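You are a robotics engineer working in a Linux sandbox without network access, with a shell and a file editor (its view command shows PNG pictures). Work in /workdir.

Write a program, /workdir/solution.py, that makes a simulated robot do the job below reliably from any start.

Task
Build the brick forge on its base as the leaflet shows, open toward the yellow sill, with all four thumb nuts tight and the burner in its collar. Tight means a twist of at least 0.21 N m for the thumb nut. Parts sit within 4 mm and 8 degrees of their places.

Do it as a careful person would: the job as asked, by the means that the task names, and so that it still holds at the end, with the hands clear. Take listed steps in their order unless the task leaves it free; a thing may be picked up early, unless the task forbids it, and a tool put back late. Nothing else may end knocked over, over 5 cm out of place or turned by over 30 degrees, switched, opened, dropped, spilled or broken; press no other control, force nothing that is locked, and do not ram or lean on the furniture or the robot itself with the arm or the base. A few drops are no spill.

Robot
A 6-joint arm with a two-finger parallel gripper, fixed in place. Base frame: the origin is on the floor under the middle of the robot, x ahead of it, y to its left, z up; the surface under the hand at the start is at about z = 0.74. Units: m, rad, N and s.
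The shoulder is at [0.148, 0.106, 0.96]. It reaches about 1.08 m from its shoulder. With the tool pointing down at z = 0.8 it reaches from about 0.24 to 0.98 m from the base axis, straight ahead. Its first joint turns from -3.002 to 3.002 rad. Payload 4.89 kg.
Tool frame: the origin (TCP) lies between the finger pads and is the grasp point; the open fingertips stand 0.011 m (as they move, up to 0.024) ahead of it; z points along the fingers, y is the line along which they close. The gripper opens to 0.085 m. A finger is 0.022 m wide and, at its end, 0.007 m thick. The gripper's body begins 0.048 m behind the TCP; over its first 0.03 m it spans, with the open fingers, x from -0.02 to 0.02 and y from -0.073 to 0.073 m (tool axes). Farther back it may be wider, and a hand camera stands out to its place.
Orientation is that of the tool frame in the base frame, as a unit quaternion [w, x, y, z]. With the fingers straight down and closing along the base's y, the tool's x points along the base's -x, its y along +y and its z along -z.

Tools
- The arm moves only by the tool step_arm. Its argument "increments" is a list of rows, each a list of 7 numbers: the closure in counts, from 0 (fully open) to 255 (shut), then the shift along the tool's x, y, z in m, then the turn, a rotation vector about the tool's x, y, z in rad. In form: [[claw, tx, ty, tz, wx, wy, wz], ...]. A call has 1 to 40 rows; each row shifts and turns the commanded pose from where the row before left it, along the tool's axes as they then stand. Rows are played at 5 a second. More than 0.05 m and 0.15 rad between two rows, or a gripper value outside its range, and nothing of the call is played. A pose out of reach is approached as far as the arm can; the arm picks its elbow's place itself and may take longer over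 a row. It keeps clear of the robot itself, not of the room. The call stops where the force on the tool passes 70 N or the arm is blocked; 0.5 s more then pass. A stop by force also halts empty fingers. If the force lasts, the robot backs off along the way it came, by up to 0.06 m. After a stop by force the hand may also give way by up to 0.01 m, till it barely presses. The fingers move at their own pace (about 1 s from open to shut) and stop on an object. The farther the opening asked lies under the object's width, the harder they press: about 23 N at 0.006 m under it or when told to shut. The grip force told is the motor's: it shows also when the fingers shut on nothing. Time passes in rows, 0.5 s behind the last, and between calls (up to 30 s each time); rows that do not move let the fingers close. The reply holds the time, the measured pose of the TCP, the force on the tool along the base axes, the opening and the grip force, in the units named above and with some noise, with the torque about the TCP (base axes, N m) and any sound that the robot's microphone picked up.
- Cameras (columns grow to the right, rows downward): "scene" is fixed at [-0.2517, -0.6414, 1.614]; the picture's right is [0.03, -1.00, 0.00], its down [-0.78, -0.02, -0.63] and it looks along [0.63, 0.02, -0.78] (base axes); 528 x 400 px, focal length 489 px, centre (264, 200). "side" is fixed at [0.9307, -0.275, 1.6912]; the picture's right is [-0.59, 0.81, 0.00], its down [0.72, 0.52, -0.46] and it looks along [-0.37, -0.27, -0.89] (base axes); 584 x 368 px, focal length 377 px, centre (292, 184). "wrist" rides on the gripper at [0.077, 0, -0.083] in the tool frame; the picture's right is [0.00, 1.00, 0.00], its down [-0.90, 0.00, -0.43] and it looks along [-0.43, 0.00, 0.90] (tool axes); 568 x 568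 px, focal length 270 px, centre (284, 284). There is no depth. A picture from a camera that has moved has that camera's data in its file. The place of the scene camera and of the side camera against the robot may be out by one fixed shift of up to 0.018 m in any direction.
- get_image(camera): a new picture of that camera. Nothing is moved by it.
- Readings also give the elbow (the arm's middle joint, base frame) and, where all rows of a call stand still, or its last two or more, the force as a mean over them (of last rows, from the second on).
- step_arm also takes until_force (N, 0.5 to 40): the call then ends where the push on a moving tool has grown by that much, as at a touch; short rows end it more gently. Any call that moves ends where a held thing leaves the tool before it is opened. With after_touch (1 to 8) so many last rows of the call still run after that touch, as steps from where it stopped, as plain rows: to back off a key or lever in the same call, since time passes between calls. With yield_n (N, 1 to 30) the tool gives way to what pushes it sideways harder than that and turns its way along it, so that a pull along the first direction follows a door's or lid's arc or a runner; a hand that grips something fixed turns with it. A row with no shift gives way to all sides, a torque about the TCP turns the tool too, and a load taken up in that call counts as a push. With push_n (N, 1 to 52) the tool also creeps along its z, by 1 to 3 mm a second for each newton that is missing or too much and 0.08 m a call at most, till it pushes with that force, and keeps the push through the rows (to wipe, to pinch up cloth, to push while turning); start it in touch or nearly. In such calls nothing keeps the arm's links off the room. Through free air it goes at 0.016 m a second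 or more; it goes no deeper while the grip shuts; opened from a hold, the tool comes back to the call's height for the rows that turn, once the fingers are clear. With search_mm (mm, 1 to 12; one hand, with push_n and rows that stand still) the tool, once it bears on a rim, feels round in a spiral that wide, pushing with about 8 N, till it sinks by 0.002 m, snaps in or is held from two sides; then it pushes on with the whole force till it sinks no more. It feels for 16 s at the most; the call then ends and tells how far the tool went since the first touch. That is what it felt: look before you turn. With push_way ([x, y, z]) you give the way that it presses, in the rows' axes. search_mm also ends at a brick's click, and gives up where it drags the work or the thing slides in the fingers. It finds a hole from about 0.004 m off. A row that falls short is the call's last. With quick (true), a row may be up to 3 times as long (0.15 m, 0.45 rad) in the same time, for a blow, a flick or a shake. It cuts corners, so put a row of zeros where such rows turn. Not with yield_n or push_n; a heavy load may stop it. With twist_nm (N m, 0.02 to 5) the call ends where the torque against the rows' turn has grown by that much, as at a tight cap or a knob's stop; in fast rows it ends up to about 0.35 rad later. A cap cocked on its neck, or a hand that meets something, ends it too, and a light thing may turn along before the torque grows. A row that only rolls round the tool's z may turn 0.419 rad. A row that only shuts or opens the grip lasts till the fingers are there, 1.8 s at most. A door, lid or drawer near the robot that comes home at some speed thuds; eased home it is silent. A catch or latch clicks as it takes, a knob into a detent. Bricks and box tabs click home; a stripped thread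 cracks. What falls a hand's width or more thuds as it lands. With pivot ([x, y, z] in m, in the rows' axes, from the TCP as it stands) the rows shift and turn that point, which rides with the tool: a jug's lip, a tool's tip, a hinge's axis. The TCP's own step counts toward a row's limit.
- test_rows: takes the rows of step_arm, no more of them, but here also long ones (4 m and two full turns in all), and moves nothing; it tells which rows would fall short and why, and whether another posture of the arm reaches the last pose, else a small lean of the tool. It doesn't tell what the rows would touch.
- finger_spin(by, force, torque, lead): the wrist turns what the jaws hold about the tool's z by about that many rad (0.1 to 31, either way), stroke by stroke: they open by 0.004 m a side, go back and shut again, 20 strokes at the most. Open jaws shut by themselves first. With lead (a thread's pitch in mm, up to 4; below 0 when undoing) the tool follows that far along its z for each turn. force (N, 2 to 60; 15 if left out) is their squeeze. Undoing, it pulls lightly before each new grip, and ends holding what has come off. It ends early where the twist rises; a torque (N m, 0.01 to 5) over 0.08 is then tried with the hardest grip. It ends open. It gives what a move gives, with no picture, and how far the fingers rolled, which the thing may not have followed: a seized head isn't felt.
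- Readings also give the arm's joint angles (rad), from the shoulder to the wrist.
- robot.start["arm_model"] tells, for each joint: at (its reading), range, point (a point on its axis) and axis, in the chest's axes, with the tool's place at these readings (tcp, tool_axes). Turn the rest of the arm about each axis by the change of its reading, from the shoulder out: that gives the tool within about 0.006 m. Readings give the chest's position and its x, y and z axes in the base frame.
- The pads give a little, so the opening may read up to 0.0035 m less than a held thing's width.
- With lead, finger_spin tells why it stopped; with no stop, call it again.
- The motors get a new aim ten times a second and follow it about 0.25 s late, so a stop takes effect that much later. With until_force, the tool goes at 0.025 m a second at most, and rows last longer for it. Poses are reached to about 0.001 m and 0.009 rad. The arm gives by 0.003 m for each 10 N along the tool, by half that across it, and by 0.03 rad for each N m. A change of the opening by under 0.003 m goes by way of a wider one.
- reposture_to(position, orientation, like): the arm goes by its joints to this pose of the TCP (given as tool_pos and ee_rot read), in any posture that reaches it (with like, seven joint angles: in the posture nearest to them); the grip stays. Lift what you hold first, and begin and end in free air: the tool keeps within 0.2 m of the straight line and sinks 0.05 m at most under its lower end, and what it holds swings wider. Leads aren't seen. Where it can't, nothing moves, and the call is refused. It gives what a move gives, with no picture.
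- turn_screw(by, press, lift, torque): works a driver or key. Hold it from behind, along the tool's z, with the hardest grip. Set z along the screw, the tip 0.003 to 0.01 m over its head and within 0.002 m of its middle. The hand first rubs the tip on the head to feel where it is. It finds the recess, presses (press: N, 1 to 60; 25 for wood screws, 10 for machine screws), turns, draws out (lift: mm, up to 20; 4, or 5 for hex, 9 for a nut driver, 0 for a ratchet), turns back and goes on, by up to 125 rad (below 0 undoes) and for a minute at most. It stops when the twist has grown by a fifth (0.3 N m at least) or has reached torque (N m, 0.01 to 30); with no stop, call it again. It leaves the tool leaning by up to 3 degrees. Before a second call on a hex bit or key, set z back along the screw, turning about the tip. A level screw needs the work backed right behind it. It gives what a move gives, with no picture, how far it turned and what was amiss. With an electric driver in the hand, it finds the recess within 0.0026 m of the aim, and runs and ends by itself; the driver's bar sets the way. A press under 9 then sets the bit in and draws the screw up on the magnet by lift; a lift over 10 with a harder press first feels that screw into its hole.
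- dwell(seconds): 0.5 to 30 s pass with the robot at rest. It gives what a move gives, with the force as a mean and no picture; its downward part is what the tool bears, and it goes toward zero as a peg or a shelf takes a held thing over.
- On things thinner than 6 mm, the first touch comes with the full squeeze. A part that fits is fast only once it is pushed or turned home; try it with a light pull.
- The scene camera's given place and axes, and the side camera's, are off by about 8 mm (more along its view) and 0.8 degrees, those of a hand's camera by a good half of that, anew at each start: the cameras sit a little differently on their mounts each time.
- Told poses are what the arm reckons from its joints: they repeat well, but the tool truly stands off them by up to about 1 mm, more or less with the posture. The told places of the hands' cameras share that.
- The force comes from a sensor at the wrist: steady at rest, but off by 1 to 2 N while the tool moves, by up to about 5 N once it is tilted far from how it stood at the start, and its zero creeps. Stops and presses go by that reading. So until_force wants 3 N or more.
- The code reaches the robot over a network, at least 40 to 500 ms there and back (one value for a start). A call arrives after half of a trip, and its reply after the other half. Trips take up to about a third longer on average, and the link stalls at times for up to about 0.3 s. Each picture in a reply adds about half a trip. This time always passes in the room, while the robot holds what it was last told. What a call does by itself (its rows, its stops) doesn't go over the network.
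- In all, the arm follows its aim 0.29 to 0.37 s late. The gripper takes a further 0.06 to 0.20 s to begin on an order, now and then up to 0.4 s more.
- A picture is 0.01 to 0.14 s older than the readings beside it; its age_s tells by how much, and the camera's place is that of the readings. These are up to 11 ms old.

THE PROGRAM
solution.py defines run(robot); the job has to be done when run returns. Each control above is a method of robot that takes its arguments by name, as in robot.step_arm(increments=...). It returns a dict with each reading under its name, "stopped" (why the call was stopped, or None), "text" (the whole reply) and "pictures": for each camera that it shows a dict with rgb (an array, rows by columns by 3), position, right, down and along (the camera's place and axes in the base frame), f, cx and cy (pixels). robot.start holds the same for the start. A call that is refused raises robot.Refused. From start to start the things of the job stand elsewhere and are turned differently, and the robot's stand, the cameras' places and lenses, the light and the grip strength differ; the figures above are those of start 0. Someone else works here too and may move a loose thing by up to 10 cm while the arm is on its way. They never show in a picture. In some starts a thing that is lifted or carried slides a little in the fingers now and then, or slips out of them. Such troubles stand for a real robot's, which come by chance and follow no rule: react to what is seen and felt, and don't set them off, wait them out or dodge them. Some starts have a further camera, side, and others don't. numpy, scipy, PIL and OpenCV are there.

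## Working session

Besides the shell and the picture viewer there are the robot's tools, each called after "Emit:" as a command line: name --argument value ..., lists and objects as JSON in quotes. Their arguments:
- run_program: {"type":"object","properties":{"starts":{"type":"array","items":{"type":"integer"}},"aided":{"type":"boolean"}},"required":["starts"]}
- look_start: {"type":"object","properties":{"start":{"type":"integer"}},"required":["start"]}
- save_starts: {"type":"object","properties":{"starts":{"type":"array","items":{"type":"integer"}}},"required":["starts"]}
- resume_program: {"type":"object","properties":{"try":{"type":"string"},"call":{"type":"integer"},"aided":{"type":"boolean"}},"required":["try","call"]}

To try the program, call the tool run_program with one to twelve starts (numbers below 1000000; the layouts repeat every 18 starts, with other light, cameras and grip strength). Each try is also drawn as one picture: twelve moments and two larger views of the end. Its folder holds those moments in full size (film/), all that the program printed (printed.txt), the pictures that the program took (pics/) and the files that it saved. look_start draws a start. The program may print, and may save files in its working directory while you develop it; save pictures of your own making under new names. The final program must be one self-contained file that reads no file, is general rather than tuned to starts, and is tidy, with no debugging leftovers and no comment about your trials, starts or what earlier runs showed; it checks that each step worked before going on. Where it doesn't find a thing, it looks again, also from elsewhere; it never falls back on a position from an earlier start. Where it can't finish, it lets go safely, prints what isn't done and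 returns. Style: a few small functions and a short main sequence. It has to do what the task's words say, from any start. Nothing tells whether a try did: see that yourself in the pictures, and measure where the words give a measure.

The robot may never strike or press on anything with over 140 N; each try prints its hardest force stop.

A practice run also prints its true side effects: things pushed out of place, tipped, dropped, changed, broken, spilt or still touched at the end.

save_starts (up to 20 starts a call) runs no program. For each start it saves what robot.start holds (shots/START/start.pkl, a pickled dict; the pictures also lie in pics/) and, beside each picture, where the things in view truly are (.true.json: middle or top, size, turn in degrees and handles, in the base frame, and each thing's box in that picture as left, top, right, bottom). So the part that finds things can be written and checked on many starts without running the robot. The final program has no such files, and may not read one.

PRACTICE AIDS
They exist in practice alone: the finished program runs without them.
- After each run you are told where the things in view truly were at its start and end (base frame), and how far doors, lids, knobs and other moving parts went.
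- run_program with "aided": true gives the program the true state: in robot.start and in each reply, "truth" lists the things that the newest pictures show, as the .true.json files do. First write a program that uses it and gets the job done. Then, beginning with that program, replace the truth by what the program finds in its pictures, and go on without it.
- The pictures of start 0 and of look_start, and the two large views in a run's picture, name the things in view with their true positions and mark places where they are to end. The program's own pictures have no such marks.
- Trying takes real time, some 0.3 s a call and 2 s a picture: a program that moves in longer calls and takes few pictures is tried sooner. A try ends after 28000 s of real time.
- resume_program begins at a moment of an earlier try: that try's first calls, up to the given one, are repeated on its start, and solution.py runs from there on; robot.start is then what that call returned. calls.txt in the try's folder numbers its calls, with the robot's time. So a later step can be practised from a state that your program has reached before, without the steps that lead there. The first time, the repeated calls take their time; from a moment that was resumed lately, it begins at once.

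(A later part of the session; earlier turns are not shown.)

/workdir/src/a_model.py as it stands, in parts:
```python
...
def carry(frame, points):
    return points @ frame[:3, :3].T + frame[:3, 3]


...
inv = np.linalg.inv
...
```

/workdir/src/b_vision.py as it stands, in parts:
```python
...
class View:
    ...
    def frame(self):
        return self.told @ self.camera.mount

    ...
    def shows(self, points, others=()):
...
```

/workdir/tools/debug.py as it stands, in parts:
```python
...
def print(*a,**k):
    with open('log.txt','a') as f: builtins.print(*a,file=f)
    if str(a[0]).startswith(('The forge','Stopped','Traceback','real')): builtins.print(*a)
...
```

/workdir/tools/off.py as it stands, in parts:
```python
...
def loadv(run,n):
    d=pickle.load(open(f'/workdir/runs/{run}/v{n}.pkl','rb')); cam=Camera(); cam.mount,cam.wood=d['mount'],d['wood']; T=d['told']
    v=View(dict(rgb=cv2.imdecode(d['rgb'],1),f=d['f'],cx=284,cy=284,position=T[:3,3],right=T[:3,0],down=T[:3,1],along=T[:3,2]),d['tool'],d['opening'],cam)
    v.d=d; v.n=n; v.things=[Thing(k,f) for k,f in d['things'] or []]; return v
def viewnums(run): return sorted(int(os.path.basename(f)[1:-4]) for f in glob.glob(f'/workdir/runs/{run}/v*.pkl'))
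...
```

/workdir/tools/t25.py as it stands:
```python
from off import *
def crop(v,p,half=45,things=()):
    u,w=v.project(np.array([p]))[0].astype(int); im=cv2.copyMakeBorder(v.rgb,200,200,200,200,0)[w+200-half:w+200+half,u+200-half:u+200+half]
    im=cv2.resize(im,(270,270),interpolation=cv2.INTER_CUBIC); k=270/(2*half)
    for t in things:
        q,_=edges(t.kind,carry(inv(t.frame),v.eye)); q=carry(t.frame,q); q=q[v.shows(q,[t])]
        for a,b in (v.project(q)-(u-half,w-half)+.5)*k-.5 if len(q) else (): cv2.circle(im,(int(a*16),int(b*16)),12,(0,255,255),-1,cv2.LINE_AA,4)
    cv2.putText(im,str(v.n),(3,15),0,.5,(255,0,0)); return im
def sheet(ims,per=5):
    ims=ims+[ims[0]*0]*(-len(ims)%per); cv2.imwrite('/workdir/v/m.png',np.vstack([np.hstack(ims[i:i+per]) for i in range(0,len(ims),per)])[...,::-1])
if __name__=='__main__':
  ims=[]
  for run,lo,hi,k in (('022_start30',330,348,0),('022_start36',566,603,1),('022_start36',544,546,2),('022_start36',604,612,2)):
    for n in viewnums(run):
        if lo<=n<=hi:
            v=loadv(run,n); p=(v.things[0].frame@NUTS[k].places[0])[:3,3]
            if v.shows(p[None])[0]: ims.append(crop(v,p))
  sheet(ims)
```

```bash
cd /workdir && for s in 54 57 60 62 63 68; do echo "== $s"; grep -e STEP -e DROP -e TROUBLE -e 'found [a-z]' -e '!!' -e 'shut 0.0[4-9]' -e 'shut 0.0[01]' runs/026_start$s/log.txt | sed -e 's/; the commanded.*//' | cut -c1-120; done
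```

```text
== 54
STEP burner 34s#22 [ 211. -635.  803.] tilt 0->90 cost 21 lean 40,50 open 48 wider 0.0 cpu 12
  found burner[ 174. -539.  755.] 0.63  err[0.1 0.  0.2] tilt 91/89
STEP burner 110s#44 [ 174. -539.  755.] tilt 91->91 cost 74 lean 31,31 open 80 wider 0.032 cpu 0
  TROUBLE in see_load 133s#55 it sits askew in the fingers
  found burner[  94. -612.  755.] 0.60  err[ 0.4  0.1 -0.1] tilt 91/89
STEP burner 154s#66 [  94. -612.  755.] tilt 91->91 cost 74 lean 30,30 open 80 wider 0.032 cpu 0
  TROUBLE in see_load 175s#77 it sits askew in the fingers
  found burner[  92. -615.  755.] 0.59  err[-0.4  0.  -0.3] tilt 90/89
DROP nut 196s#88 [ 445. -457.  749.] tilt 0->69 cost 12 lean 30,39 open 46 wider 0.0 cpu 7
    !! 225s#99 None ['heard: thud'] [0.1851, -0.6784, 0.8688] [0.9, -0.7, -0.5]
  found nut[ 185. -669.  754.] 0.74  err[ 0.3 -0.2 -1.3] tilt 86/90
STEP nut 238s#106 [ 185. -669.  754.] tilt 86->0 cost 30 lean 36,50 open 46 wider 0.0 cpu 7
  found nut[ 397. -424.  752.] 0.64  err[0.5 0.4 3.8] tilt 0/0
DROP nut 292s#128 [ 397. -424.  752.] tilt 0->40 cost 4 lean 10,30 open 46 wider 0.0 cpu 3
    !! 318s#139 None ['heard: thud'] [0.1846, -0.6751, 0.9074] [0.1, -0.5, -1.2]
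  found nut[ 186. -514.  749.] 0.74  err[ 0.3 -0.1  0.6] tilt 180/180
STEP nut 330s#146 [ 186. -514.  749.] tilt 180->103 cost 45 lean 30,47 open 46 wider 0.0 cpu 5
  found nut[ 183. -666.  754.] 0.60  err[-0.8 -1.3 -1.5] tilt 99/90
STEP nut 380s#168 [ 183. -666.  754.] tilt 99->0 cost 29 lean 49,50 open 46 wider 0.0 cpu 8
  found nut[ 169. -536.  748.] 0.82 
STEP nut 435s#190 [ 169. -536.  748.] tilt 180->103 cost 47 lean 50,27 open 46 wider 0.0 cpu 6
  found nut[ 190. -663.  756.] 0.76  err[-0.4 -0.   1.2] tilt 87/90
STEP nut 484s#212 [ 190. -663.  756.] tilt 87->0 cost 28 lean 47,40 open 46 wider 0.0 cpu 8
  TROUBLE in pick 501s#215 it is not where it was
  found nut[ 190. -663.  755.] 0.67  err[-0.1 -0.1  0. ] tilt 87/90
STEP nut 516s#223 [ 190. -663.  755.] tilt 87->0 cost 30 lean 37,50 open 46 wider 0.0 cpu 8
  found nut[ 185. -666.  751.] 0.65  err[0.  0.7 3.4] tilt 0/0
DROP nut 569s#245 [ 185. -666.  751.] tilt 0->80 cost 16 lean 30,50 open 46 wider 0.0 cpu 6
    !! 602s#258 None ['heard: thud, thud, thud, thud'] [0.1769, -0.5585, 1.0502] [0.0, 0.8, -1.0]
  found nut[ 723. -211.  766.] 0.74 
== 57
STEP burner 31s#22 [ 458. -233.  802.] tilt 1->90 cost 20 lean 40,50 open 48 wider 0.0 cpu 10
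  found burner[371. 115. 755.] 0.57  err[ 0.7 -1.4  0.2] tilt 91/89
STEP burner 102s#44 [371. 115. 755.] tilt 91->91 cost 74 lean 31,31 open 80 wider 0.032 cpu 0
  TROUBLE in see_load 123s#55 it sits askew in the fingers
  found burner[358. 125. 755.] 0.55  err[ 1.  -1.2  0.3] tilt 91/89
STEP burner 144s#66 [358. 125. 755.] tilt 91->91 cost 74 lean 31,31 open 80 wider 0.032 cpu 0
  TROUBLE in see_load 166s#77 it sits askew in the fingers
  found burner[ 414. -241.  755.] 0.60  err[-0.3 -1.3 -0.2] tilt 90/89
DROP nut 186s#88 [475.  39. 749.] tilt 0->69 cost 12 lean 30,39 open 46 wider 0.0 cpu 4
  found nut[389.  74. 748.] 0.92  err[ 1.  -0.1 -0.1] tilt 0/0
DROP nut 226s#106 [389.  74. 748.] tilt 0->40 cost 11 lean 30,20 open 46 wider 0.0 cpu 1
    !! 249s#117 None ['heard: thud'] [0.3618, -0.4027, 0.9122] [-0.4, -1.7, 0.7]
  found nut[ 335. -460.  747.] 0.65  err[-0.  -0.7 -1.5] tilt 0/180
DROP nut 260s#124 [ 335. -460.  747.] tilt 0->80 cost 19 lean 30,50 open 46 wider 0.0 cpu 6
  found nut[355. 296. 749.] 0.82  err[ 0.9 -0.   0.9] tilt 180/180
STEP nut 307s#142 [355. 296. 749.] tilt 180->180 cost 37 lean 10,10 open 46 wider 0.0 cpu 89
  found nut[ 371. -403.  748.] 0.71 
STEP nut 378s#164 [ 371. -403.  748.] tilt 180->103 cost 47 lean 50,27 open 46 wider 0.0 cpu 6
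    !! 378s#165 stopped in row 15: the arm was blocked (hand on something outside)
  TROUBLE in pick 390s#165 the arm was held up (stopped in row 15: the arm was blocked (hand on something outside)
STEP nut 402s#173 [ 371. -403.  748.] tilt 180->103 cost 48 lean 40,37 open 46 wider 0.0 cpu 6
  found nut[ 369. -400.  755.] 0.64  err[ 0.8  0.5 -0.3] tilt 96/90
STEP nut 451s#195 [ 369. -400.  755.] tilt 96->0 cost 27 lean 56,40 open 46 wider 0.0 cpu 4
  TROUBLE in lay_down 485s#206 the arm was held up (None)
  found nut[368. 317. 749.] 0.86  err[ 0.9 -0.5  0.5] tilt 0/0
== 60
STEP burner 33s#22 [ 366. -687.  811.] tilt 0->90 cost 32 lean 30,61 open 48 wider 0.0 cpu 11
  found burner[ 486. -340.  755.] 0.47  err[ 0.2  0.1 -0.5] tilt 88/89
STEP burner 110s#44 [ 486. -340.  755.] tilt 88->88 cost 72 lean 20,20 open 80 wider 0.032 cpu 0
  TROUBLE in pick 117s#47 it is not where it was
  found burner[ 485. -340.  758.] 0.54  err[-0.8 -0.2  3.1] tilt 95/89
STEP burner 130s#55 [ 485. -340.  758.] tilt 95->95 cost 75 lean 34,34 open 80 wider 0.032 cpu 0
  TROUBLE in pick 137s#58 it is not where it was
  found burner[ 485. -340.  758.] 0.49  err[-1.  -0.2  2.8] tilt 95/89
DROP nut 150s#66 [ 648. -180.  747.] tilt 0->69 cost 12 lean 20,49 open 46 wider 0.0 cpu 7
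    !! 179s#77 None ['heard: thud'] [0.184, -0.5009, 0.8675] [-1.1, -0.5, 2.7]
  found nut[ 745. -315.  769.] 0.68  err[ -9.  -10.2  11.7] tilt 0/0
DROP nut 204s#90 [ 745. -315.  769.] tilt 0->40 cost 4 lean 0,40 open 46 wider 0.0 cpu 1
  TROUBLE in pick 218s#93 it is not where it was
  found nut[ 745. -316.  769.] 0.69  err[ -9.  -11.1  12.4] tilt 0/0
DROP nut 243s#107 [ 745. -316.  769.] tilt 0->80 cost 22 lean 20,60 open 46 wider 0.0 cpu 7
  TROUBLE in pick 262s#110 it is not where it was
  found nut[ 193. -490.  750.] 0.50  err[-1.  -1.3 -4.6] tilt 41/90
STEP nut 360s#154 [ 193. -490.  750.] tilt 41->0 cost 8 lean 12,30 open 46 wider 0.0 cpu 7
  TROUBLE in pick 375s#157 it is not where it was
  found nut[ 193. -489.  753.] 0.54  err[-0.7  0.3 -1.7] tilt 92/90
STEP nut 471s#201 [ 193. -489.  753.] tilt 92->0 cost 24 lean 52,40 open 46 wider 0.0 cpu 7
  found nut[ 441. -409.  748.] 0.87  err[-0.2  0.5 -0.1] tilt 0/0
== 62
STEP burner 36s#22 [ 439. -327.  801.] tilt 1->90 cost 20 lean 39,50 open 48 wider 0.0 cpu 11
  found burner[365. 376. 755.] 0.52  err[ 0.4 -0.9  0.4] tilt 91/89
STEP burner 111s#44 [365. 376. 755.] tilt 91->91 cost 74 lean 31,31 open 80 wider 0.032 cpu 0
  TROUBLE in see_load 136s#55 it sits askew in the fingers
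  found burner[340. -92. 756.] 0.52  err[-0.6 -0.4  0.5] tilt 91/89
STEP burner 158s#66 [340. -92. 756.] tilt 91->91 cost 74 lean 31,31 open 80 wider 0.032 cpu 0
  TROUBLE in see_load 180s#77 it sits askew in the fingers
  found burner[360. 375. 755.] 0.52  err[ 0.7 -0.5  0.5] tilt 91/89
DROP nut 202s#88 [461.  74. 748.] tilt 0->69 cost 12 lean 20,49 open 46 wider 0.0 cpu 4
  found nut[503. 406. 766.] 0.61  err[  7.  -22.4  17.9] tilt 0/0
DROP nut 260s#112 [503. 406. 766.] tilt 0->40 cost 4 lean 10,30 open 46 wider 0.0 cpu 3
  TROUBLE in pick 275s#115 it is not where it was
  found nut[503. 404. 767.] 0.61 
DROP nut 305s#129 [503. 404. 767.] tilt 0->80 cost 16 lean 30,50 open 46 wider 0.0 cpu 7
  TROUBLE in pick 324s#132 it is not where it was
  found nut[503. 406. 766.] 0.65  err[  6.7 -22.2  17.8] tilt 0/0
== 63
DROP nut 85s#30 [ 366. -394.  747.] tilt 0->69 cost 12 lean 20,49 open 46 wider 0.0 cpu 6
    !! 115s#41 None ['heard: thud'] [0.1542, -0.5696, 0.867] [1.0, 0.4, -3.2]
  found nut[ 173. -595.  756.] 0.52  err[14.4  1.9  7.9] tilt 45/180
STEP nut 142s#54 [ 173. -595.  756.] tilt 45->0 cost 6 lean 25,20 open 46 wider 0.0 cpu 5
  TROUBLE in pick 157s#57 it is not where it was
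  found nut[ 159. -596.  749.] 0.76  err[0.  0.8 1.1] tilt 180/180
STEP nut 173s#65 [ 159. -596.  749.] tilt 180->103 cost 44 lean 40,37 open 46 wider 0.0 cpu 5
  found nut[ 607. -746.  774.] 0.52 
== 68
DROP nut 90s#38 [ 434. -201.  747.] tilt 0->69 cost 31 lean 30,44 open 46 wider 0.0 cpu 7
  TROUBLE in pick 108s#43 it is not where it was
  found nut[ 450. -297.  748.] 0.80  err[1.1 1.1 0. ] tilt 0/0
DROP nut 121s#51 [ 450. -297.  748.] tilt 0->40 cost 6 lean 10,30 open 40 wider 0.0 cpu 4
    !! 148s#62 None ['heard: thud'] [0.487, -0.2514, 0.909] [0.7, -0.7, -0.5]
  found nut[ 372. -126.  748.] 0.83  err[ 1.2  0.2 -0. ] tilt 180/180
STEP nut 160s#69 [ 372. -126.  748.] tilt 180->103 cost 47 lean 40,37 open 46 wider 0.0 cpu 2
  found nut[ 380. -426.  756.] 0.74  err[ 1.1 -0.1  0.6] tilt 86/90
STEP nut 204s#91 [ 380. -426.  756.] tilt 86->23 cost 17 lean 26,37 open 46 wider 0.0 cpu 6
  found nut[ 578. -172.  761.] 0.67  err[ -4.9 -12.6  13.1] tilt 0/0
DROP nut 267s#119 [ 578. -172.  761.] tilt 0->80 cost 22 lean 20,60 open 46 wider 0.0 cpu 8
  TROUBLE in pick 284s#122 it is not where it was
  found nut[ 577. -173.  762.] 0.56  err[ -5.7 -14.3  14.4] tilt 0/0
```

```bash
cd /workdir/tools && grep shut ../runs/026_start54/log.txt | head -3; grep -A3 'blocked (hand' ../runs/026_start57/log.txt | head -3 | cut -c1-250;  python3 - <<'E'
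from t25 import *
ims=[]
for run,lo,hi,p in (('026_start57',117,130,(.335,-.459,.748)),('026_start54',161,176,(.184,-.665,.755)),('026_start63',76,84,(.155,-.554,.755)),('026_start62',105,112,(.324,.185,.755)),('026_start60',77,84,(.194,-.489,.755))):
    for n in viewnums(run):
        if lo<=n<=hi:
            v=loadv(run,n)
            if v.shows(np.array([p]))[0]: ims.append(crop(v,p,int(max(20,7.5/np.linalg.norm(v.eye-p))),[t for t in v.things if t.kind=='nut' and np.linalg.norm(t.frame[:3,3]-p)<.02])); print(run,n,end='; ')
sheet(ims,6)
v=loadv('026_start63',viewnums('026_start63')[-1]); print(carry(inv(v.things[-1].frame),np.array([.607,-.746,.774])))
E
```

```text
  shut 0.032
  shut 0.036
  shut 0.0356
    !! 378s#165 stopped in row 15: the arm was blocked (hand on something outside); the commanded pose is now the measured one [] [0.3715, -0.4133, 0.9478] [-2.3, -1.2, 0.3]
  TROUBLE in pick 390s#165 the arm was held up (stopped in row 15: the arm was blocked (hand on something outside); the commanded pose is now the measured one)
long: the arm was held up (stopped in row 15: the arm was blocked (hand on something outside); the commanded pose is now the measured one)
026_start57 118; 026_start57 121; 026_start57 124; 026_start57 127; 026_start57 129; 026_start54 162; 026_start54 165; 026_start54 168; 026_start54 171; 026_start54 173; 026_start63 76; 026_start63 81; 026_start63 84; 026_start62 106; 026_start60 78; 026_start60 81; 026_start60 84; [-0.0031  0.0072  0.0329]
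```

View /workdir/v/m.png

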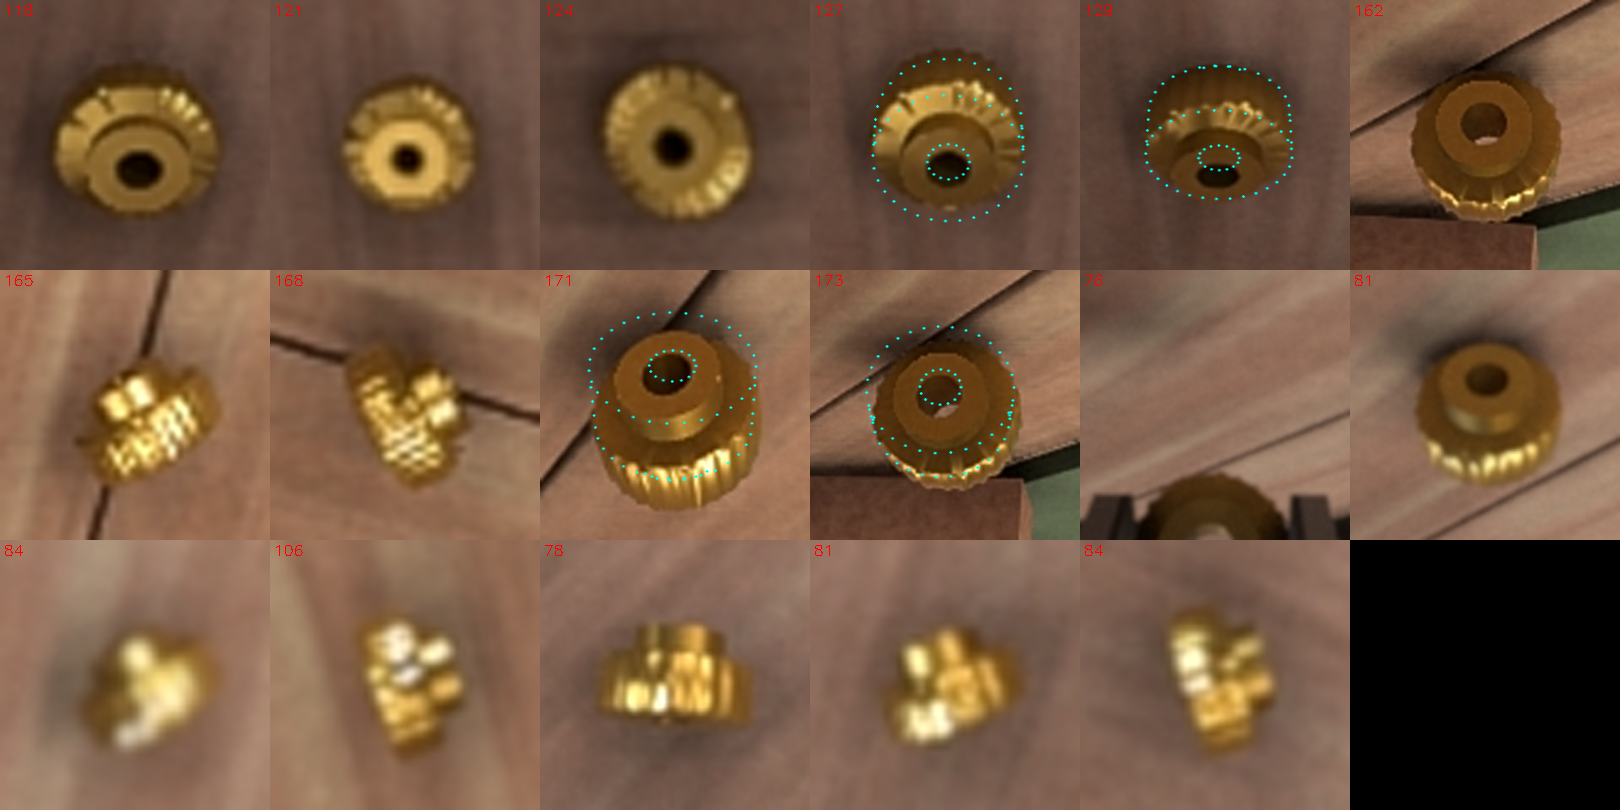

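```bash
cd /workdir && wc -l src/*.py && cat src/a_model.py src/b_vision.py
```

```text
  210 src/a_model.py
  171 src/b_vision.py
  143 src/c_arm.py
  118 src/d_find.py
  144 src/e_plan.py
  200 src/f_bench.py
  282 src/g_job.py
 1268 total
"""Builds the brick forge: three courses of bricks, the roof, four thumb nuts and the burner.

The wrist camera is calibrated on the bench, and every part is found by fitting its edges to the
pictures.  Each part is looked at before it is picked, again in the hand, and again in its place.
"""
import contextlib
import functools
import itertools
from collections import Counter, namedtuple

import cv2
import numpy as np
from scipy import ndimage
from scipy.optimize import least_squares
from scipy.spatial.transform import Rotation

X, Y, Z = np.eye(3)


# ---------------------------------------------------------------- geometry

def pose(position=(0, 0, 0), turn=(0, 0, 0)):
    frame = np.eye(4)
    frame[:3, :3] = Rotation.from_rotvec(turn).as_matrix()
    frame[:3, 3] = position
    return frame


def shifted(frame, step):
    return pose(step) @ frame


def carry(frame, points):
    return points @ frame[:3, :3].T + frame[:3, 3]


def turn_of(frame):
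    return Rotation.from_matrix(frame[:3, :3]).as_rotvec()


def unit(vector):
    return vector / (np.linalg.norm(vector, axis=-1, keepdims=True) + 1e-12)


def heading(angle):
    return np.array([np.cos(angle), np.sin(angle), 0])


def bearing(vector):
    return np.arctan2(vector[1], vector[0])


def wrap(angle):
    return (angle + np.pi) % (2 * np.pi) - np.pi


def swing(start, end):
    """The shortest turn that takes one direction to another."""
    axis = np.cross(start, end)
    return unit(axis) * np.arctan2(np.linalg.norm(axis), start @ end)


def apart(a, b):
    return np.linalg.norm(a[:3, 3] - b[:3, 3])


def tilt(frame):
    return np.arccos(frame[2, 2].clip(-1, 1))


inv = np.linalg.inv

# ---------------------------------------------------------------- the things

Solid = namedtuple("Solid", "middle half round")


def block(x, y, z):
    """A box from its spans in mm; a single number is a span to both sides."""
    spans = np.array([(-s, s) if np.isscalar(s) else s for s in (x, y, z)]) / 1000
    return Solid(spans.mean(1), abs(spans[:, 1] - spans[:, 0]) / 2, False)


def drum(radius, z, x=0, y=0):
    return block((x - radius, x + radius), (y - radius, y + radius), z)._replace(round=True)


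def brick(length, *holes):
    return [block(length / 2, 18, 16)], [(x, 0, z, 5) for x in holes for z in (-16, 16)]


RODS = [(x, y) for y in (52, -52) for x in (-82, 82)]
BENCH, FLOOR, ROD_TOP = 0.74, 0.764, 0.892

# Solids and the rims of holes (x, y, z, radius in mm).  The base has its sill toward -y.
MODELS = {
    "long": brick(200, -82, 82),
    "medium": brick(140, -52, 52),
    "short": brick(103, 33.5),
    "plain": brick(125),
    "roof": ([block(100, 70, 11), drum(16, (11, 41))], [(x, y, 11, 5) for x, y in RODS] + [(0, 0, 41, 12)]),
    "nut": ([drum(14.3, (-3, 8)), drum(9, (-8, -3))], [(0, 0, 8, 4), (0, 0, -8, 4)]),
    "burner": ([drum(16, (27, 42)), drum(11, (-61.5, 30)), drum(15, (-16.5, -10.5)), drum(4, (40, 61.5))], []),
    "base": ([block(100, (-100, 70), (-18, 0)), block(115, (-105, 85), (-24, -18)),
              block(60, (-105, -100), (-18, 0))] + [drum(4, (0, 128), x, y) for x, y in RODS], []),
    "leaflet": ([block(1, 210, (0, 320))], []),
}
BRICKS = ("long", "medium", "short", "plain")
WIDTHS = {"roof": 0.032, "nut": 0.030, "burner": 0.032, **dict.fromkeys(BRICKS, 0.036)}

# The first solid's log colour ratios (red / green, green / blue) less the bench's, and their spread.
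TINTS = {"long": (-.10, .14, .16), "medium": (0, .15, .16), "short": (-.15, 0, .16), "plain": (.07, .03, .16),
         "roof": (-.20, -.13, .2), "base": (-.07, .22, .2)}


def fingertip(opening):
    """How far the fingertips stand ahead of the tool's origin."""
    return 0.024 - 1.8 * opening ** 2


@functools.lru_cache
def hand_solids(opening):
    gap, tip = opening * 500, fingertip(opening) * 1000
    finger = [(11, 0, 8, tip - 20, tip), (12, 0, 13, tip - 40, tip - 20), (19, 0, 34, -48, tip - 40)]
    return [block(x, (side * (gap + inner), side * (gap + outer)), (back, front))
            for x, inner, outer, back, front in finger for side in (-1, 1)] + [
        block(8, 60 + gap * 0.32, (-60, -48)), block(20, 60 + gap * 0.32, (-100, -57)), drum(40, (-200, -100)),
        block((-56, -28), 19, (-130, -83)), block((68, 98), 20, (-115, -84)), block((56, 68), 20, (-115, -91))]


def grid(*spans):
    return np.stack(np.meshgrid(*spans, indexing="ij"), -1).reshape(-1, len(spans))


def skin(solids, step):
    """Points on the solids' surfaces, about one step apart."""
    out = []
    for middle, half, is_round in solids:
        spans = [np.linspace(-1, 1, int(2 * h / step) + 2) for h in half]
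        points = np.vstack([grid(*[(-1, 1) if j == i else spans[j] for j in range(3)]) for i in range(3)])
        if is_round:
            points[:, :2] = unit(points[:, :2]) * abs(points[:, :2]).max(1, keepdims=True)
        out.append(middle + points * half)
    return np.vstack(out)


def hidden(solids, frame, eye, points):
    """Whether the way from each point to the eye leads through one of the solids."""
    to_local = inv(frame)
    points = carry(to_local, points)
    way = carry(to_local, eye) - points + 1e-9
    out = np.zeros(len(points), bool)
    for middle, half, is_round in solids:
        p, half = points - middle, half - 0.0003
        first, last = np.sort([(-half - p) / way, (half - p) / way], axis=0)
        if is_round:
            a, b = (way[:, :2] ** 2).sum(1), (p * way)[:, :2].sum(1)
            root = np.sqrt(np.maximum(b * b - a * ((p[:, :2] ** 2).sum(1) - half[0] ** 2), 0))
            first[:, :2], last[:, :2] = ((-b - root) / a)[:, None], ((-b + root) / a)[:, None]
        out |= first.max(1).clip(min=0) < last.min(1).clip(max=1)
    return out


def edges(kind, eye):
    """Points along a thing's edges and outline for this eye, with the edges' directions."""
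    def line(middle, axis, half):
        steps = np.linspace(-1, 1, int(half / 0.002) + 3)[1:-1, None]
        return np.hstack([middle + steps * half * axis, np.tile(axis, (len(steps), 1))])

    def circle(middle, radius):
        spokes = np.array([heading(a) for a in np.linspace(0, 2 * np.pi, int(radius * 1500) + 10, False)])
        return np.hstack([middle + radius * spokes, np.cross(Z, spokes)])

    solids, holes = MODELS[kind]
    out = [circle(np.array(hole[:3]) / 1000, hole[3] / 1000) for hole in holes]
    for middle, half, is_round in solids:
        if is_round:
            toward = eye - middle
            spread = np.arccos(min(1, half[0] / np.hypot(*toward[:2])))
            out += [circle(middle + side * half[2] * Z, half[0]) for side in (-1, 1)]
            out += [line(middle + half[0] * heading(bearing(toward) + side * spread), Z, half[2]) for side in (-1, 1)]
        else:
            for i, axis in enumerate(np.eye(3)):
                for corner in grid(*[(0,) if j == i else (-1, 1) for j in range(3)]):
                    toward = eye - middle - corner * half
                    # Faces that are seen edge-on show no edges of their own.
                    breadths = corner * toward * 2 * half.prod() / half[i] / half / (toward @ toward)
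                    if breadths.max() > 0.01:
                        out.append(line(middle + corner * half, axis, half[i]))
    return np.hsplit(np.vstack(out), 2)


def inside(solids, points, margin):
    return any((abs(points - middle) < half + margin).all(1).any() for middle, half, _ in solids)


class Thing:
    """A thing at its pose, with how well the pictures bear it out."""

    def __init__(self, kind, frame, support=0.0):
        self.kind, self.frame, self.support = kind, frame, support
        self.solids, self.holes = MODELS[kind]

    def points(self, step):
        return carry(self.frame, skin(self.solids, step))

    def clashes(self, other):
        gap = apart(self.frame, other.frame)
        return gap < 0.015 or gap < 0.3 and any(inside(a.solids, carry(inv(a.frame), b.points(0.008)), -0.004)
                                                for a, b in ((self, other), (other, self)))


# ---------------------------------------------------------------- seeing

WHITE = np.log(258)
WIDE, NARROW = (10, 7, 5, 3, 2, 2), (5, 3, 2, 2)  # How far edges are looked for, in pixels, round by round.


class Camera:
    """How the wrist camera truly sits against its told place, and how it shows the bench's wood."""
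    mount, wood = np.eye(4), np.zeros(3, "f4")

    def off_colour(self, tints, colour):
        """How far these tints are from a colour, which bright light washes out: first its red, then its green."""
        room = WHITE - self.wood[2] - tints[..., 2] + tints[..., 1] - colour[1]
        red, green = np.minimum(room - colour[0] - self.wood[0], 0), np.minimum(room, 0)
        return np.hypot(tints[..., 0] - colour[0] - red + green, tints[..., 1] - colour[1] - green)


class View:
    """A picture of the wrist camera, with the camera's place and the hand that is in the way."""

    def __init__(self, picture, tool, opening, camera):
        self.rgb, self.f = picture["rgb"], picture["f"]
        self.centre = np.array([picture["cx"], picture["cy"]]) - 0.5
        self.told = pose(picture["position"])
        self.told[:3, :3] = np.column_stack([picture[axis] for axis in ("right", "down", "along")])
        self.tool, self.opening, self.camera = tool, opening, camera
        smooth = cv2.GaussianBlur(self.rgb.astype("f4"), (0, 0), 0.7)
        self.shade = smooth @ np.array([[.33, 1.5, 0], [.34, -1.5, 1.2], [.33, 0, -1.2]], "f4")
        self.logs = np.log(smooth + 4) @ np.array([[1, 0, 0], [-1, 1, 1], [0, -1, 0]], "f4")

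    @property
    def frame(self):
        return self.told @ self.camera.mount

    @property
    def eye(self):
        return self.frame[:3, 3]

    def project(self, points):
        local = carry(inv(self.frame), points)
        return self.centre + self.f * local[..., :2] / local[..., 2:].clip(min=1e-3)

    def rays(self, pixels):
        return unit(np.c_[(pixels - self.centre) / self.f, np.ones(len(pixels))] @ self.frame[:3, :3].T)

    def on_plane(self, pixels, height):
        rays = self.rays(pixels)
        return self.eye + rays * ((height - self.eye[2]) / rays[:, 2:].clip(max=-1e-3))

    def shows(self, points, others=()):
        pixels = self.project(points)
        free = ((pixels > 3) & (pixels < np.array(self.rgb.shape[1::-1]) - 4)).all(1)
        hand = [s._replace(half=s.half + 0.0015) for s in hand_solids(self.opening)[:8]]
        free &= ~hidden(hand, self.tool, self.eye, points)
        for other in others:
            free &= ~hidden(other.solids, other.frame, self.eye, points)
        return free

    def tint(self, pixels):
        return sample(self.logs, pixels) - self.camera.wood


def sample(image, pixels):
    rows = np.asarray(pixels, "f4").reshape(len(pixels), -1, 2)
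    values = cv2.remap(image, rows, None, cv2.INTER_LINEAR, borderMode=cv2.BORDER_REPLICATE)
    return values.reshape(pixels.shape[:-1] + image.shape[2:])


def wood_colour(views):
    logs = np.vstack([view.logs[::4, ::4].reshape(-1, 3) for view in views])
    red, green, light = logs.T
    return np.median(logs[(red > 0.12) & (red > green) & (light > 3.3) & (light + red < WHITE - 0.01)], axis=0)


def camera_mount(views):
    """The camera's true place against its told one, from spots that several pictures show."""
    sift, spots = cv2.SIFT_create(1500, contrastThreshold=0.008), []
    for view in views:
        keys, codes = sift.detectAndCompute(cv2.cvtColor(view.rgb, cv2.COLOR_RGB2GRAY), None)
        pixels = np.array([key.pt for key in keys]) - 0.25
        free = view.shows(view.eye + 0.3 * view.rays(pixels))
        spots.append((np.c_[(pixels - view.centre) / view.f, np.ones(len(pixels))][free], codes[free]))
    pairs = [(i, j, spots[i][0][best.queryIdx], spots[j][0][best.trainIdx])
             for i, j in itertools.combinations(range(len(views)), 2)
             for best, second in cv2.BFMatcher().knnMatch(spots[i][1], spots[j][1], k=2)
             if best.distance < 0.75 * second.distance]
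    first, second, ray_a, ray_b = map(np.array, zip(*pairs))

    def misses(mount):
        frames = np.array([view.told for view in views]) @ pose(mount[:3], mount[3:])
        a = unit(np.einsum("nij,nj->ni", frames[first, :3, :3], ray_a))
        b = unit(np.einsum("nij,nj->ni", frames[second, :3, :3], ray_b))
        line = frames[second, :3, 3] - frames[first, :3, 3]
        scale = np.sqrt((np.cross(a, line) ** 2 + np.cross(b, line) ** 2).sum(1))
        return np.r_[views[0].f * (line * np.cross(a, b)).sum(1) / scale, mount / 0.01]

    mount = np.zeros(6)
    for tolerance in (3, 1, 0.3):
        mount = least_squares(misses, mount, loss="cauchy", f_scale=tolerance, x_scale=0.001).x
    return pose(mount[:3], mount[3:])


def edge_misses(thing, view, reach, others):
    """For the visible edge points: the way across to the picture's edge (pixels), how clear
    that edge is (0 to 1), and how a small move of the thing would shift them."""
    points, ways = edges(thing.kind, carry(inv(thing.frame), view.eye))
    points, ways = carry(thing.frame, points), ways @ thing.frame[:3, :3].T
    free = view.shows(points, [thing, *others])
    if not free.any():
        return np.zeros((0, 8))
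    points, ways = points[free], ways[free]
    pixels = view.project(points)
    along = unit(view.project(points + 1e-4 * ways) - pixels)
    across = along[:, ::-1] * (1, -1)
    steps = np.arange(-reach - 1, reach + 1.1, 0.5)
    probes = pixels[:, None] + steps[:, None] * across[:, None]
    profile = sum(sample(view.shade, probes + side * along[:, None]) for side in (-1.3, 0, 1.3)) / 3
    slope = np.linalg.norm(profile[:, 2:] - profile[:, :-2], axis=2) / (profile[..., 0].mean(1)[:, None] + 15)
    left, mid, right = slope[:, :-2], slope[:, 1:-1], slope[:, 2:]
    clear = ((mid - 0.015) / 0.05).clip(0, 1) * ((mid >= left) & (mid > right))
    best = np.arange(len(points)), (clear * mid ** 0.5 * np.exp(-1.5 * (steps[2:-2] / reach) ** 2)).argmax(1)
    miss = steps[2:-2][best[1]] + 0.25 * ((right - left) / (2 * mid - left - right).clip(min=1e-6))[best].clip(-1, 1)
    gain = np.column_stack([((view.project(points + 1e-4 * axis) - pixels) * across).sum(1) for axis in (X, Y, Z)])
    return np.column_stack([miss, clear[best], 1e4 * gain, 1e4 * np.cross(points - thing.frame[:3, 3], gain)])


def fit(thing, views, slack, others=(), reaches=WIDE):
    """The thing, moved so that its edges lie on those in the pictures.  slack tells how far it
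    may be off along and about its own axes; its support is the share of edges that were met."""
    start, thing = thing.frame, Thing(thing.kind, thing.frame.copy())
    axes = np.kron(np.eye(2), start[:3, :3])
    firmness = axes / np.square(slack) @ axes.T
    for reach in reaches:
        found = np.vstack([edge_misses(thing, view, reach, others) for view in views])
        miss, clear, gain = found[:, 0], found[:, 1], found[:, 2:]
        gone = np.r_[thing.frame[:3, 3] - start[:3, 3], turn_of(thing.frame @ inv(start))]
        step = np.zeros(6)
        for _ in range(5):
            weighted = gain.T * clear / (1 + ((miss - gain @ step) / (0.25 * reach)) ** 2)
            step = np.linalg.solve(weighted @ gain + firmness, weighted @ miss - firmness @ gone)
        thing.frame[:3, :3] = pose(turn=step[3:])[:3, :3] @ thing.frame[:3, :3]
        thing.frame[:3, 3] += step[:3]
        thing.support = (clear * (abs(miss - gain @ step) < 0.9)).sum() / max(len(miss), 30)
    return thing


def likeness(thing, views, others):
    """How well the pictures bear out a thing's colour and the dark of its holes (0 to 1)."""
    face = carry(thing.frame, skin(thing.solids[:1], 0.006))
    tints = np.vstack([view.tint(view.project(face))[view.shows(face, [thing, *others])] for view in views])
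    if len(tints) < 10:
        return 0.0
    dark = []
    for view, (x, y, z, radius) in itertools.product(views, thing.holes):
        spots = carry(thing.frame, ((x, y, z) + radius * grid((0, -1.7, 1.7), (0, -1.7, 1.7), [0])) / 1000)
        facing = np.sign(z) * thing.frame[:3, 2] @ unit(view.eye - spots[0])
        if facing > 0.6 and view.shows(spots, [thing, *others]).all():
            light = view.tint(view.project(spots))[:, 2]
            dark.append(light[0] < np.median(light) - 0.25)
    tint = np.median(tints[tints[:, 2] >= np.percentile(tints[:, 2], 0 if thing.solids[0].round else 65)], axis=0)
    if thing.kind == "nut":
        # Brass is yellow, or pale and bright where it glints.
        alike = np.interp(tint @ (-0.5, 1, 0.4), (0.05, 0.3), (0, 1))
    elif thing.kind == "burner":
        alike = np.interp(-tint[1], (0.05, 0.27), (0, 1))
    else:
        *colour, spread = TINTS[thing.kind]
        alike = np.exp(-(views[0].camera.off_colour(tint, colour) / spread) ** 2)
    return alike * (0.6 + 0.4 * np.mean(dark) if dark else 0.9)
```

```bash
cd /workdir && cat src/c_arm.py src/d_find.py
```

```text
# ---------------------------------------------------------------- the arm

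SHOULDER = np.array([0.06, 0, 0.96])
DOWN = pose(turn=np.pi * Y)
OPEN = 0.085
TWISTS = (0.30, 0.30, 0.30, 0.27, 0.24, 0.24)


class Trouble(Exception):
    """A step that did not go as planned."""


def upright(position, yaw, lean=0.0):
    """A pose of the tool that points down; a negative lean lowers the camera's side."""
    return pose(position, yaw * Z) @ DOWN @ pose(turn=lean * Y)


def wrist(position, way):
    """For a tool that points this way: the wrist's three joints, and the tool's pose at no roll."""
    hub = position - 0.242 * way
    out = hub - SHOULDER
    side = heading(bearing(out) + np.arccos(min(1, 0.134 / np.hypot(*out[:2]))))
    ahead = unit(np.cross(way, side))
    frame = pose(position)
    frame[:3, :3] = np.column_stack([-ahead, np.cross(ahead, way), way])
    return np.array([hub, hub - 0.1 * ahead, hub - 0.1 * ahead - 0.134 * side]), frame


def roll_of(tool):
    return turn_of(inv(wrist(tool[:3, 3], tool[:3, 2])[1]) @ tool)[2]


def reachable(tool):
    """Whether the arm gets there, clear of its own body and of the mast on its stand."""
    joints, _ = wrist(tool[:3, 3], tool[:3, 2])
    out = joints[2] - SHOULDER
    return (0.3 < np.linalg.norm(out) < 0.813 and bearing(out) > -1.8 and tool[2, 2] < -0.48
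            and unit(joints[2] - joints[1]) @ tool[:3, 2] < 0.62 and abs(roll_of(tool)) < 2.85)


def raised(tool, height):
    """The tool lifted to at least this height, and drawn toward the middle of the arm's reach as far as needed."""
    tool = shifted(tool, max(0, height - tool[2, 3]) * Z)
    middle = SHOULDER + 0.55 * heading(max(bearing(tool[:3, 3] - SHOULDER), -1.2))
    inward = unit((middle - tool[:3, 3]) * (1, 1, 0))
    return next(filter(reachable, (shifted(tool, step * inward) for step in np.arange(0, 0.3, 0.01))), tool)


def above(tool, height):
    """The tool drawn back from a thing: upward, but square to the line along which it closes."""
    return shifted(tool, height * unit(Z - tool[2, 1] * tool[:3, 1]))


def path(start, end, stride=0.045):
    """Poses a row apart on the straight way, on which the wrist rolls within its range."""
    rolls = roll_of(start), roll_of(end)
    for count in itertools.count(int(apart(start, end) / stride) + 1):
        frames = [start]
        for share in np.arange(1, count + 1) / count:
            mixed = start + share * (end - start)
            frames.append(wrist(mixed[:3, 3], unit(mixed[:3, 2]))[1] @ pose(turn=np.interp(share, (0, 1), rolls) * Z))
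            if np.linalg.norm(turn_of(inv(frames[-2]) @ frames[-1])) > 0.14:
                break
        else:
            return frames[1:]


class Arm:
    """The robot, with the pose last commanded (aim) and what it holds (load, in the tool's frame)."""

    def __init__(self, robot):
        self.robot, self.reading, self.camera = robot, robot.start, Camera()
        self.aim, self.claw, self.load = self.tool, 0, None

    @property
    def tool(self):
        frame = pose(self.reading["tool_pos"])
        frame[:3, :3] = Rotation.from_quat(np.roll(self.reading["ee_rot"], -1)).as_matrix()
        return frame

    @property
    def opening(self):
        return self.reading["width"]

    @property
    def held(self):
        return Thing(self.load.kind, self.tool @ self.load.frame)

    def holding(self, frame, height=0.0):
        """The pose of the tool that holds its load this high over the given pose."""
        return shifted(frame, height * Z) @ inv(self.load.frame)

    def play(self, frames, **options):
        """Goes through these poses; tells whether it got to the last one."""
        steps = [inv(a) @ b for a, b in zip([self.aim, *frames], frames)]
        rows = [[self.claw, *step[:3, 3].tolist(), *turn_of(step).tolist()] for step in steps]
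        for first in range(0, len(rows), 40):
            self.reading = self.robot.step_arm(increments=rows[first:first + 40], **options)
            if self.reading["stopped"]:
                break
        miss = frames[-1][:3, 3] - self.tool[:3, 3]
        arrived = not self.reading["stopped"] and np.linalg.norm(miss) < 0.008
        # The joints stick a little, so that one reading tells the commanded pose only in part.
        trust = 0.3 if apart(self.aim, frames[-1]) > 0.005 else 0
        self.aim = shifted(self.tool, (1 - trust) * miss) if arrived else self.tool
        if self.load and self.opening < 0.006:
            self.load = None
            raise Trouble("it slipped out of the fingers")
        return arrived

    def move(self, *goals, stride=0.045):
        frames = [frame for a, b in zip([self.aim, *goals], goals) for frame in path(a, b, stride)]
        if not self.play(frames + frames[-1:] * 2):
            raise Trouble(f"the arm was held up ({self.reading['stopped']})")

    def feel(self, goal, force, stride=0.002):
        """A slow move that ends at a touch; tells whether the way was free."""
        return self.play(path(self.aim, goal, stride), until_force=force)

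    def grip(self, opening):
        self.claw = int(round(255 * (1 - min(opening, OPEN) / OPEN)))
        self.play([self.aim] * 3)

    def release(self, opening):
        self.load = None
        self.grip(opening)
        self.move(raised(above(self.aim, 0.045), 0), stride=0.015)

    def wriggle(self):
        """Presses lightly downward and feels round for a way past a ledge."""
        self.play([self.aim] * 2, push_n=6, search_mm=2, push_way=(-self.aim[2, :3]).tolist())
        self.aim = self.tool

    def spin(self, twist):
        """Screws on what is between the fingers by a few turns; tells whether it came up to this twist."""
        self.reading = self.robot.finger_spin(by=31, torque=twist, lead=1.25)
        self.aim, self.claw = self.tool, int(255 * (1 - min(self.opening, OPEN) / OPEN))
        return "rose to the torque" in (self.reading["stopped"] or "")

    def look(self):
        picture = self.robot.get_image(camera="wrist")["pictures"]["wrist"]
        return View(picture, self.tool, self.opening, self.camera)


# ---------------------------------------------------------------- finding

LOOSE = [0.01] * 3 + [0.25] * 3
FLAT = [0.01, 0.01, 0.01, 1e-5, 1e-5, 0.1]
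ROLLS = (0, -0.4, 0.4, np.pi / 2)
CONVINCING = {"base": 0.45, "roof": 0.5, "nut": 0.5, "burner": 0.4, **dict.fromkeys(BRICKS, 0.53)}


def rectangles(view, kinds, height, cell=0.003):
    """Where the picture shows the level top face of one of these kinds: (score, kind, frame)."""
    middle = view.on_plane(view.centre[None] * (1, 0.75), height)[0]
    count = int(min(0.42, 1.1 * (view.eye[2] - height)) / cell)
    span = np.arange(-count, count + 1) * cell
    points = middle + grid(span, span, [0])
    free = view.shows(points).reshape(len(span), -1)
    tint = view.tint(view.project(points).reshape(len(span), -1, 2))
    alike = {kind: np.exp(-view.camera.off_colour(tint, TINTS[kind]) ** 2 / 0.012).astype("f4") * free for kind in kinds}
    for degrees in range(0, 180, 5):
        spin = cv2.getRotationMatrix2D((count, count), -degrees, 1)
        turned = cv2.warpAffine(tint * np.array([2, 2, 1], "f4"), spin, free.shape, borderMode=cv2.BORDER_REPLICATE)
        slopes = np.gradient(turned, axis=(0, 1))
        for kind in kinds:
            rows, columns = np.rint(MODELS[kind][0][0].half[:2] / cell).astype(int).tolist()
            ends = np.linalg.norm(cv2.blur(slopes[0], (2 * columns - 3, 1)), axis=2)
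            sides = np.linalg.norm(cv2.blur(slopes[1], (1, rows)), axis=2)
            ends, sides = cv2.dilate(ends, np.ones((3, 1))), cv2.dilate(sides, np.ones((1, 3)))
            rim = [np.roll(ends, s * rows, 0) for s in (-1, 1)]
            rim += [np.roll(sides, (s * rows // 2, t * columns), (0, 1)) for s in (-1, 1) for t in (-1, 1)]
            score = 6 / sum(0.16 / edge.clip(1e-4, 0.16) for edge in rim)
            score *= cv2.blur(cv2.warpAffine(alike[kind], spin, free.shape), (2 * columns - 3, 2 * rows - 3))
            for i, j in np.argwhere((score > 0.35) & (score == cv2.dilate(score, np.ones((11, 11))))):
                yield score[i, j], kind, pose(middle, np.radians(degrees) * Z) @ pose((span[i], span[j], 0))


def patches(view, kind, height):
    """Where the picture shows a patch of a nut's yellow or the burner's blue: (score, kind, frame)."""
    sign, size, limits = (1, 0.008, (0.14, 0.25, 0.38)) if kind == "nut" else (-1, 0.016, (0.22, 0.33))
    colour = sign * (view.logs[..., 1] - view.camera.wood[1])
    for limit in limits:
        labels, _ = ndimage.label(ndimage.binary_fill_holes(ndimage.binary_opening(colour > limit, iterations=2)))
        for index in ndimage.value_indices(labels, ignore_value=0).values():
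            points = view.on_plane(np.column_stack(index[::-1]), height)
            middle = points.mean(0)
            spreads, axes = np.linalg.eigh(np.cov(points.T))
            misfit = np.hypot(np.sqrt(spreads[2]) / size - 1, np.sqrt(abs(spreads[1])) / 0.0075 - 1)
            if misfit < 0.7 and view.shows(middle[None])[0]:
                yield (1 - misfit) * (0.7 + 0.8 * limit), kind, pose(middle, bearing(axes[:, 2]) * Z)


def guesses(view, kinds, level):
    """Hints of things that rest at about this level, each with the ways in which it may lie there."""
    for group, height in ((BRICKS, 0.036), (["roof"], 0.038), (["base"], 0.024)):
        for score, kind, frame in rectangles(view, group, level + height) if set(group) & set(kinds) else ():
            middle, half, _ = MODELS[kind][0][0]
            turns, rolls = (0, np.pi) if kind in ("short", "base") else [0], ROLLS if kind in BRICKS else [0]
            yield score, kind, [frame @ pose(-half[2] * Z, turn * Z) @ pose(-middle, roll * X) for turn, roll in grid(turns, rolls)]
    for score, kind, frame in patches(view, "nut", level + 0.017) if "nut" in kinds else ():
        yield score, kind, nut_poses(frame[:3, 3] - 0.005 * Z)
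    for score, kind, frame in patches(view, "burner", level + 0.088) if "burner" in kinds else ():
        yield score, kind, [shifted(frame, -0.022 * Z)]
    for score, kind, frame in patches(view, "burner", level + 0.02) if "burner" in kinds else ():
        yield score, kind, [frame @ pose(turn=side * np.pi / 2 * Y) @ pose(-0.02 * Z) for side in (-1, 1)]


def nut_poses(middle):
    leans = [0 * X, np.pi * X] + [lean * heading(turn) for lean in (0.8, np.pi / 2) for turn in np.arange(6) * np.pi / 3]
    return [pose(middle, lean) for lean in leans]


def recognise(kind, frames, views, others, slack=LOOSE):
    """The best fit from these starting poses; its support also tells of its colour and holes."""
    things = []
    for frame in frames:
        flat = kind in ("base", "nut") and abs(frame[2, 2]) > 0.999
        thing = fit(Thing(kind, frame), views, FLAT if flat else slack, others, NARROW if kind == "nut" else WIDE)
        thing.support *= likeness(thing, views, others)
        sunk, way = BENCH - 0.0015 - thing.points(0.01)[:, 2].min(), views[-1].eye - thing.frame[:3, 3]
        thing.frame = shifted(thing.frame, max(sunk, 0) * way / way[2])
        # Lying flat is likeliest, and a nut that is upside down has all the edges of an upright one and more.
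        things.append((thing.support * (1 if not flat else 1.1 if frame[2, 2] > 0 else 1.4), thing))
    return max(things, key=lambda pair: pair[0])[1]


def discover(missing, views, known=(), level=BENCH, plausible=lambda frame: True):
    """Those of the missing things (a list of kinds) that the pictures show beside the known ones."""
    missing, known, found, tried, doubtful = list(missing), list(known), [], [], []

    def wanted(thing):
        return thing.kind in missing and plausible(thing.frame) and not any(map(thing.clashes, known + found))

    def accept(thing):
        if thing.support > CONVINCING[thing.kind] and wanted(thing):
            found.append(thing)
            missing.remove(thing.kind)

    hints = [hint for view in views for hint in guesses(view, missing, level)]
    for _, kind, frames in sorted(hints, key=lambda hint: -hint[0]):
        guess = Thing(kind, shifted(frames[0], 0.006 * Z))
        if not any(kind == old.kind and apart(guess.frame, old.frame) < 0.007 for old in tried) and wanted(guess):
            tried.append(guess)
            near = [other for other in known + found if apart(other.frame, guess.frame) < 0.25]
            showing = [view for view in views if view.shows(guess.points(0.02)).any()]
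            thing = recognise(kind, frames, showing or views, near)
            accept(thing) if thing.support > 0.72 else doubtful.append(thing)
    for thing in sorted(doubtful, key=lambda thing: -thing.support):
        accept(thing)
    return found


def find_leaflet(desk, views):
    """The leaflet, which leans back behind the base."""
    starts = [desk @ pose((ahead, left, 0), turn * Z) @ pose(turn=np.pi / 6 * Y)
              for ahead, left, turn in grid((0.15, 0.19, 0.23), (-0.04, 0, 0.04), (-0.2, 0, 0.2))]
    slack = [0.02, 0.03, 0.02, 0.03, 1e-4, 0.1]
    fits = [fit(Thing("leaflet", start), views, slack, reaches=(20, 14, 10, 7, 5, 3, 2)) for start in starts]
    return max(fits, key=lambda thing: thing.support)
```

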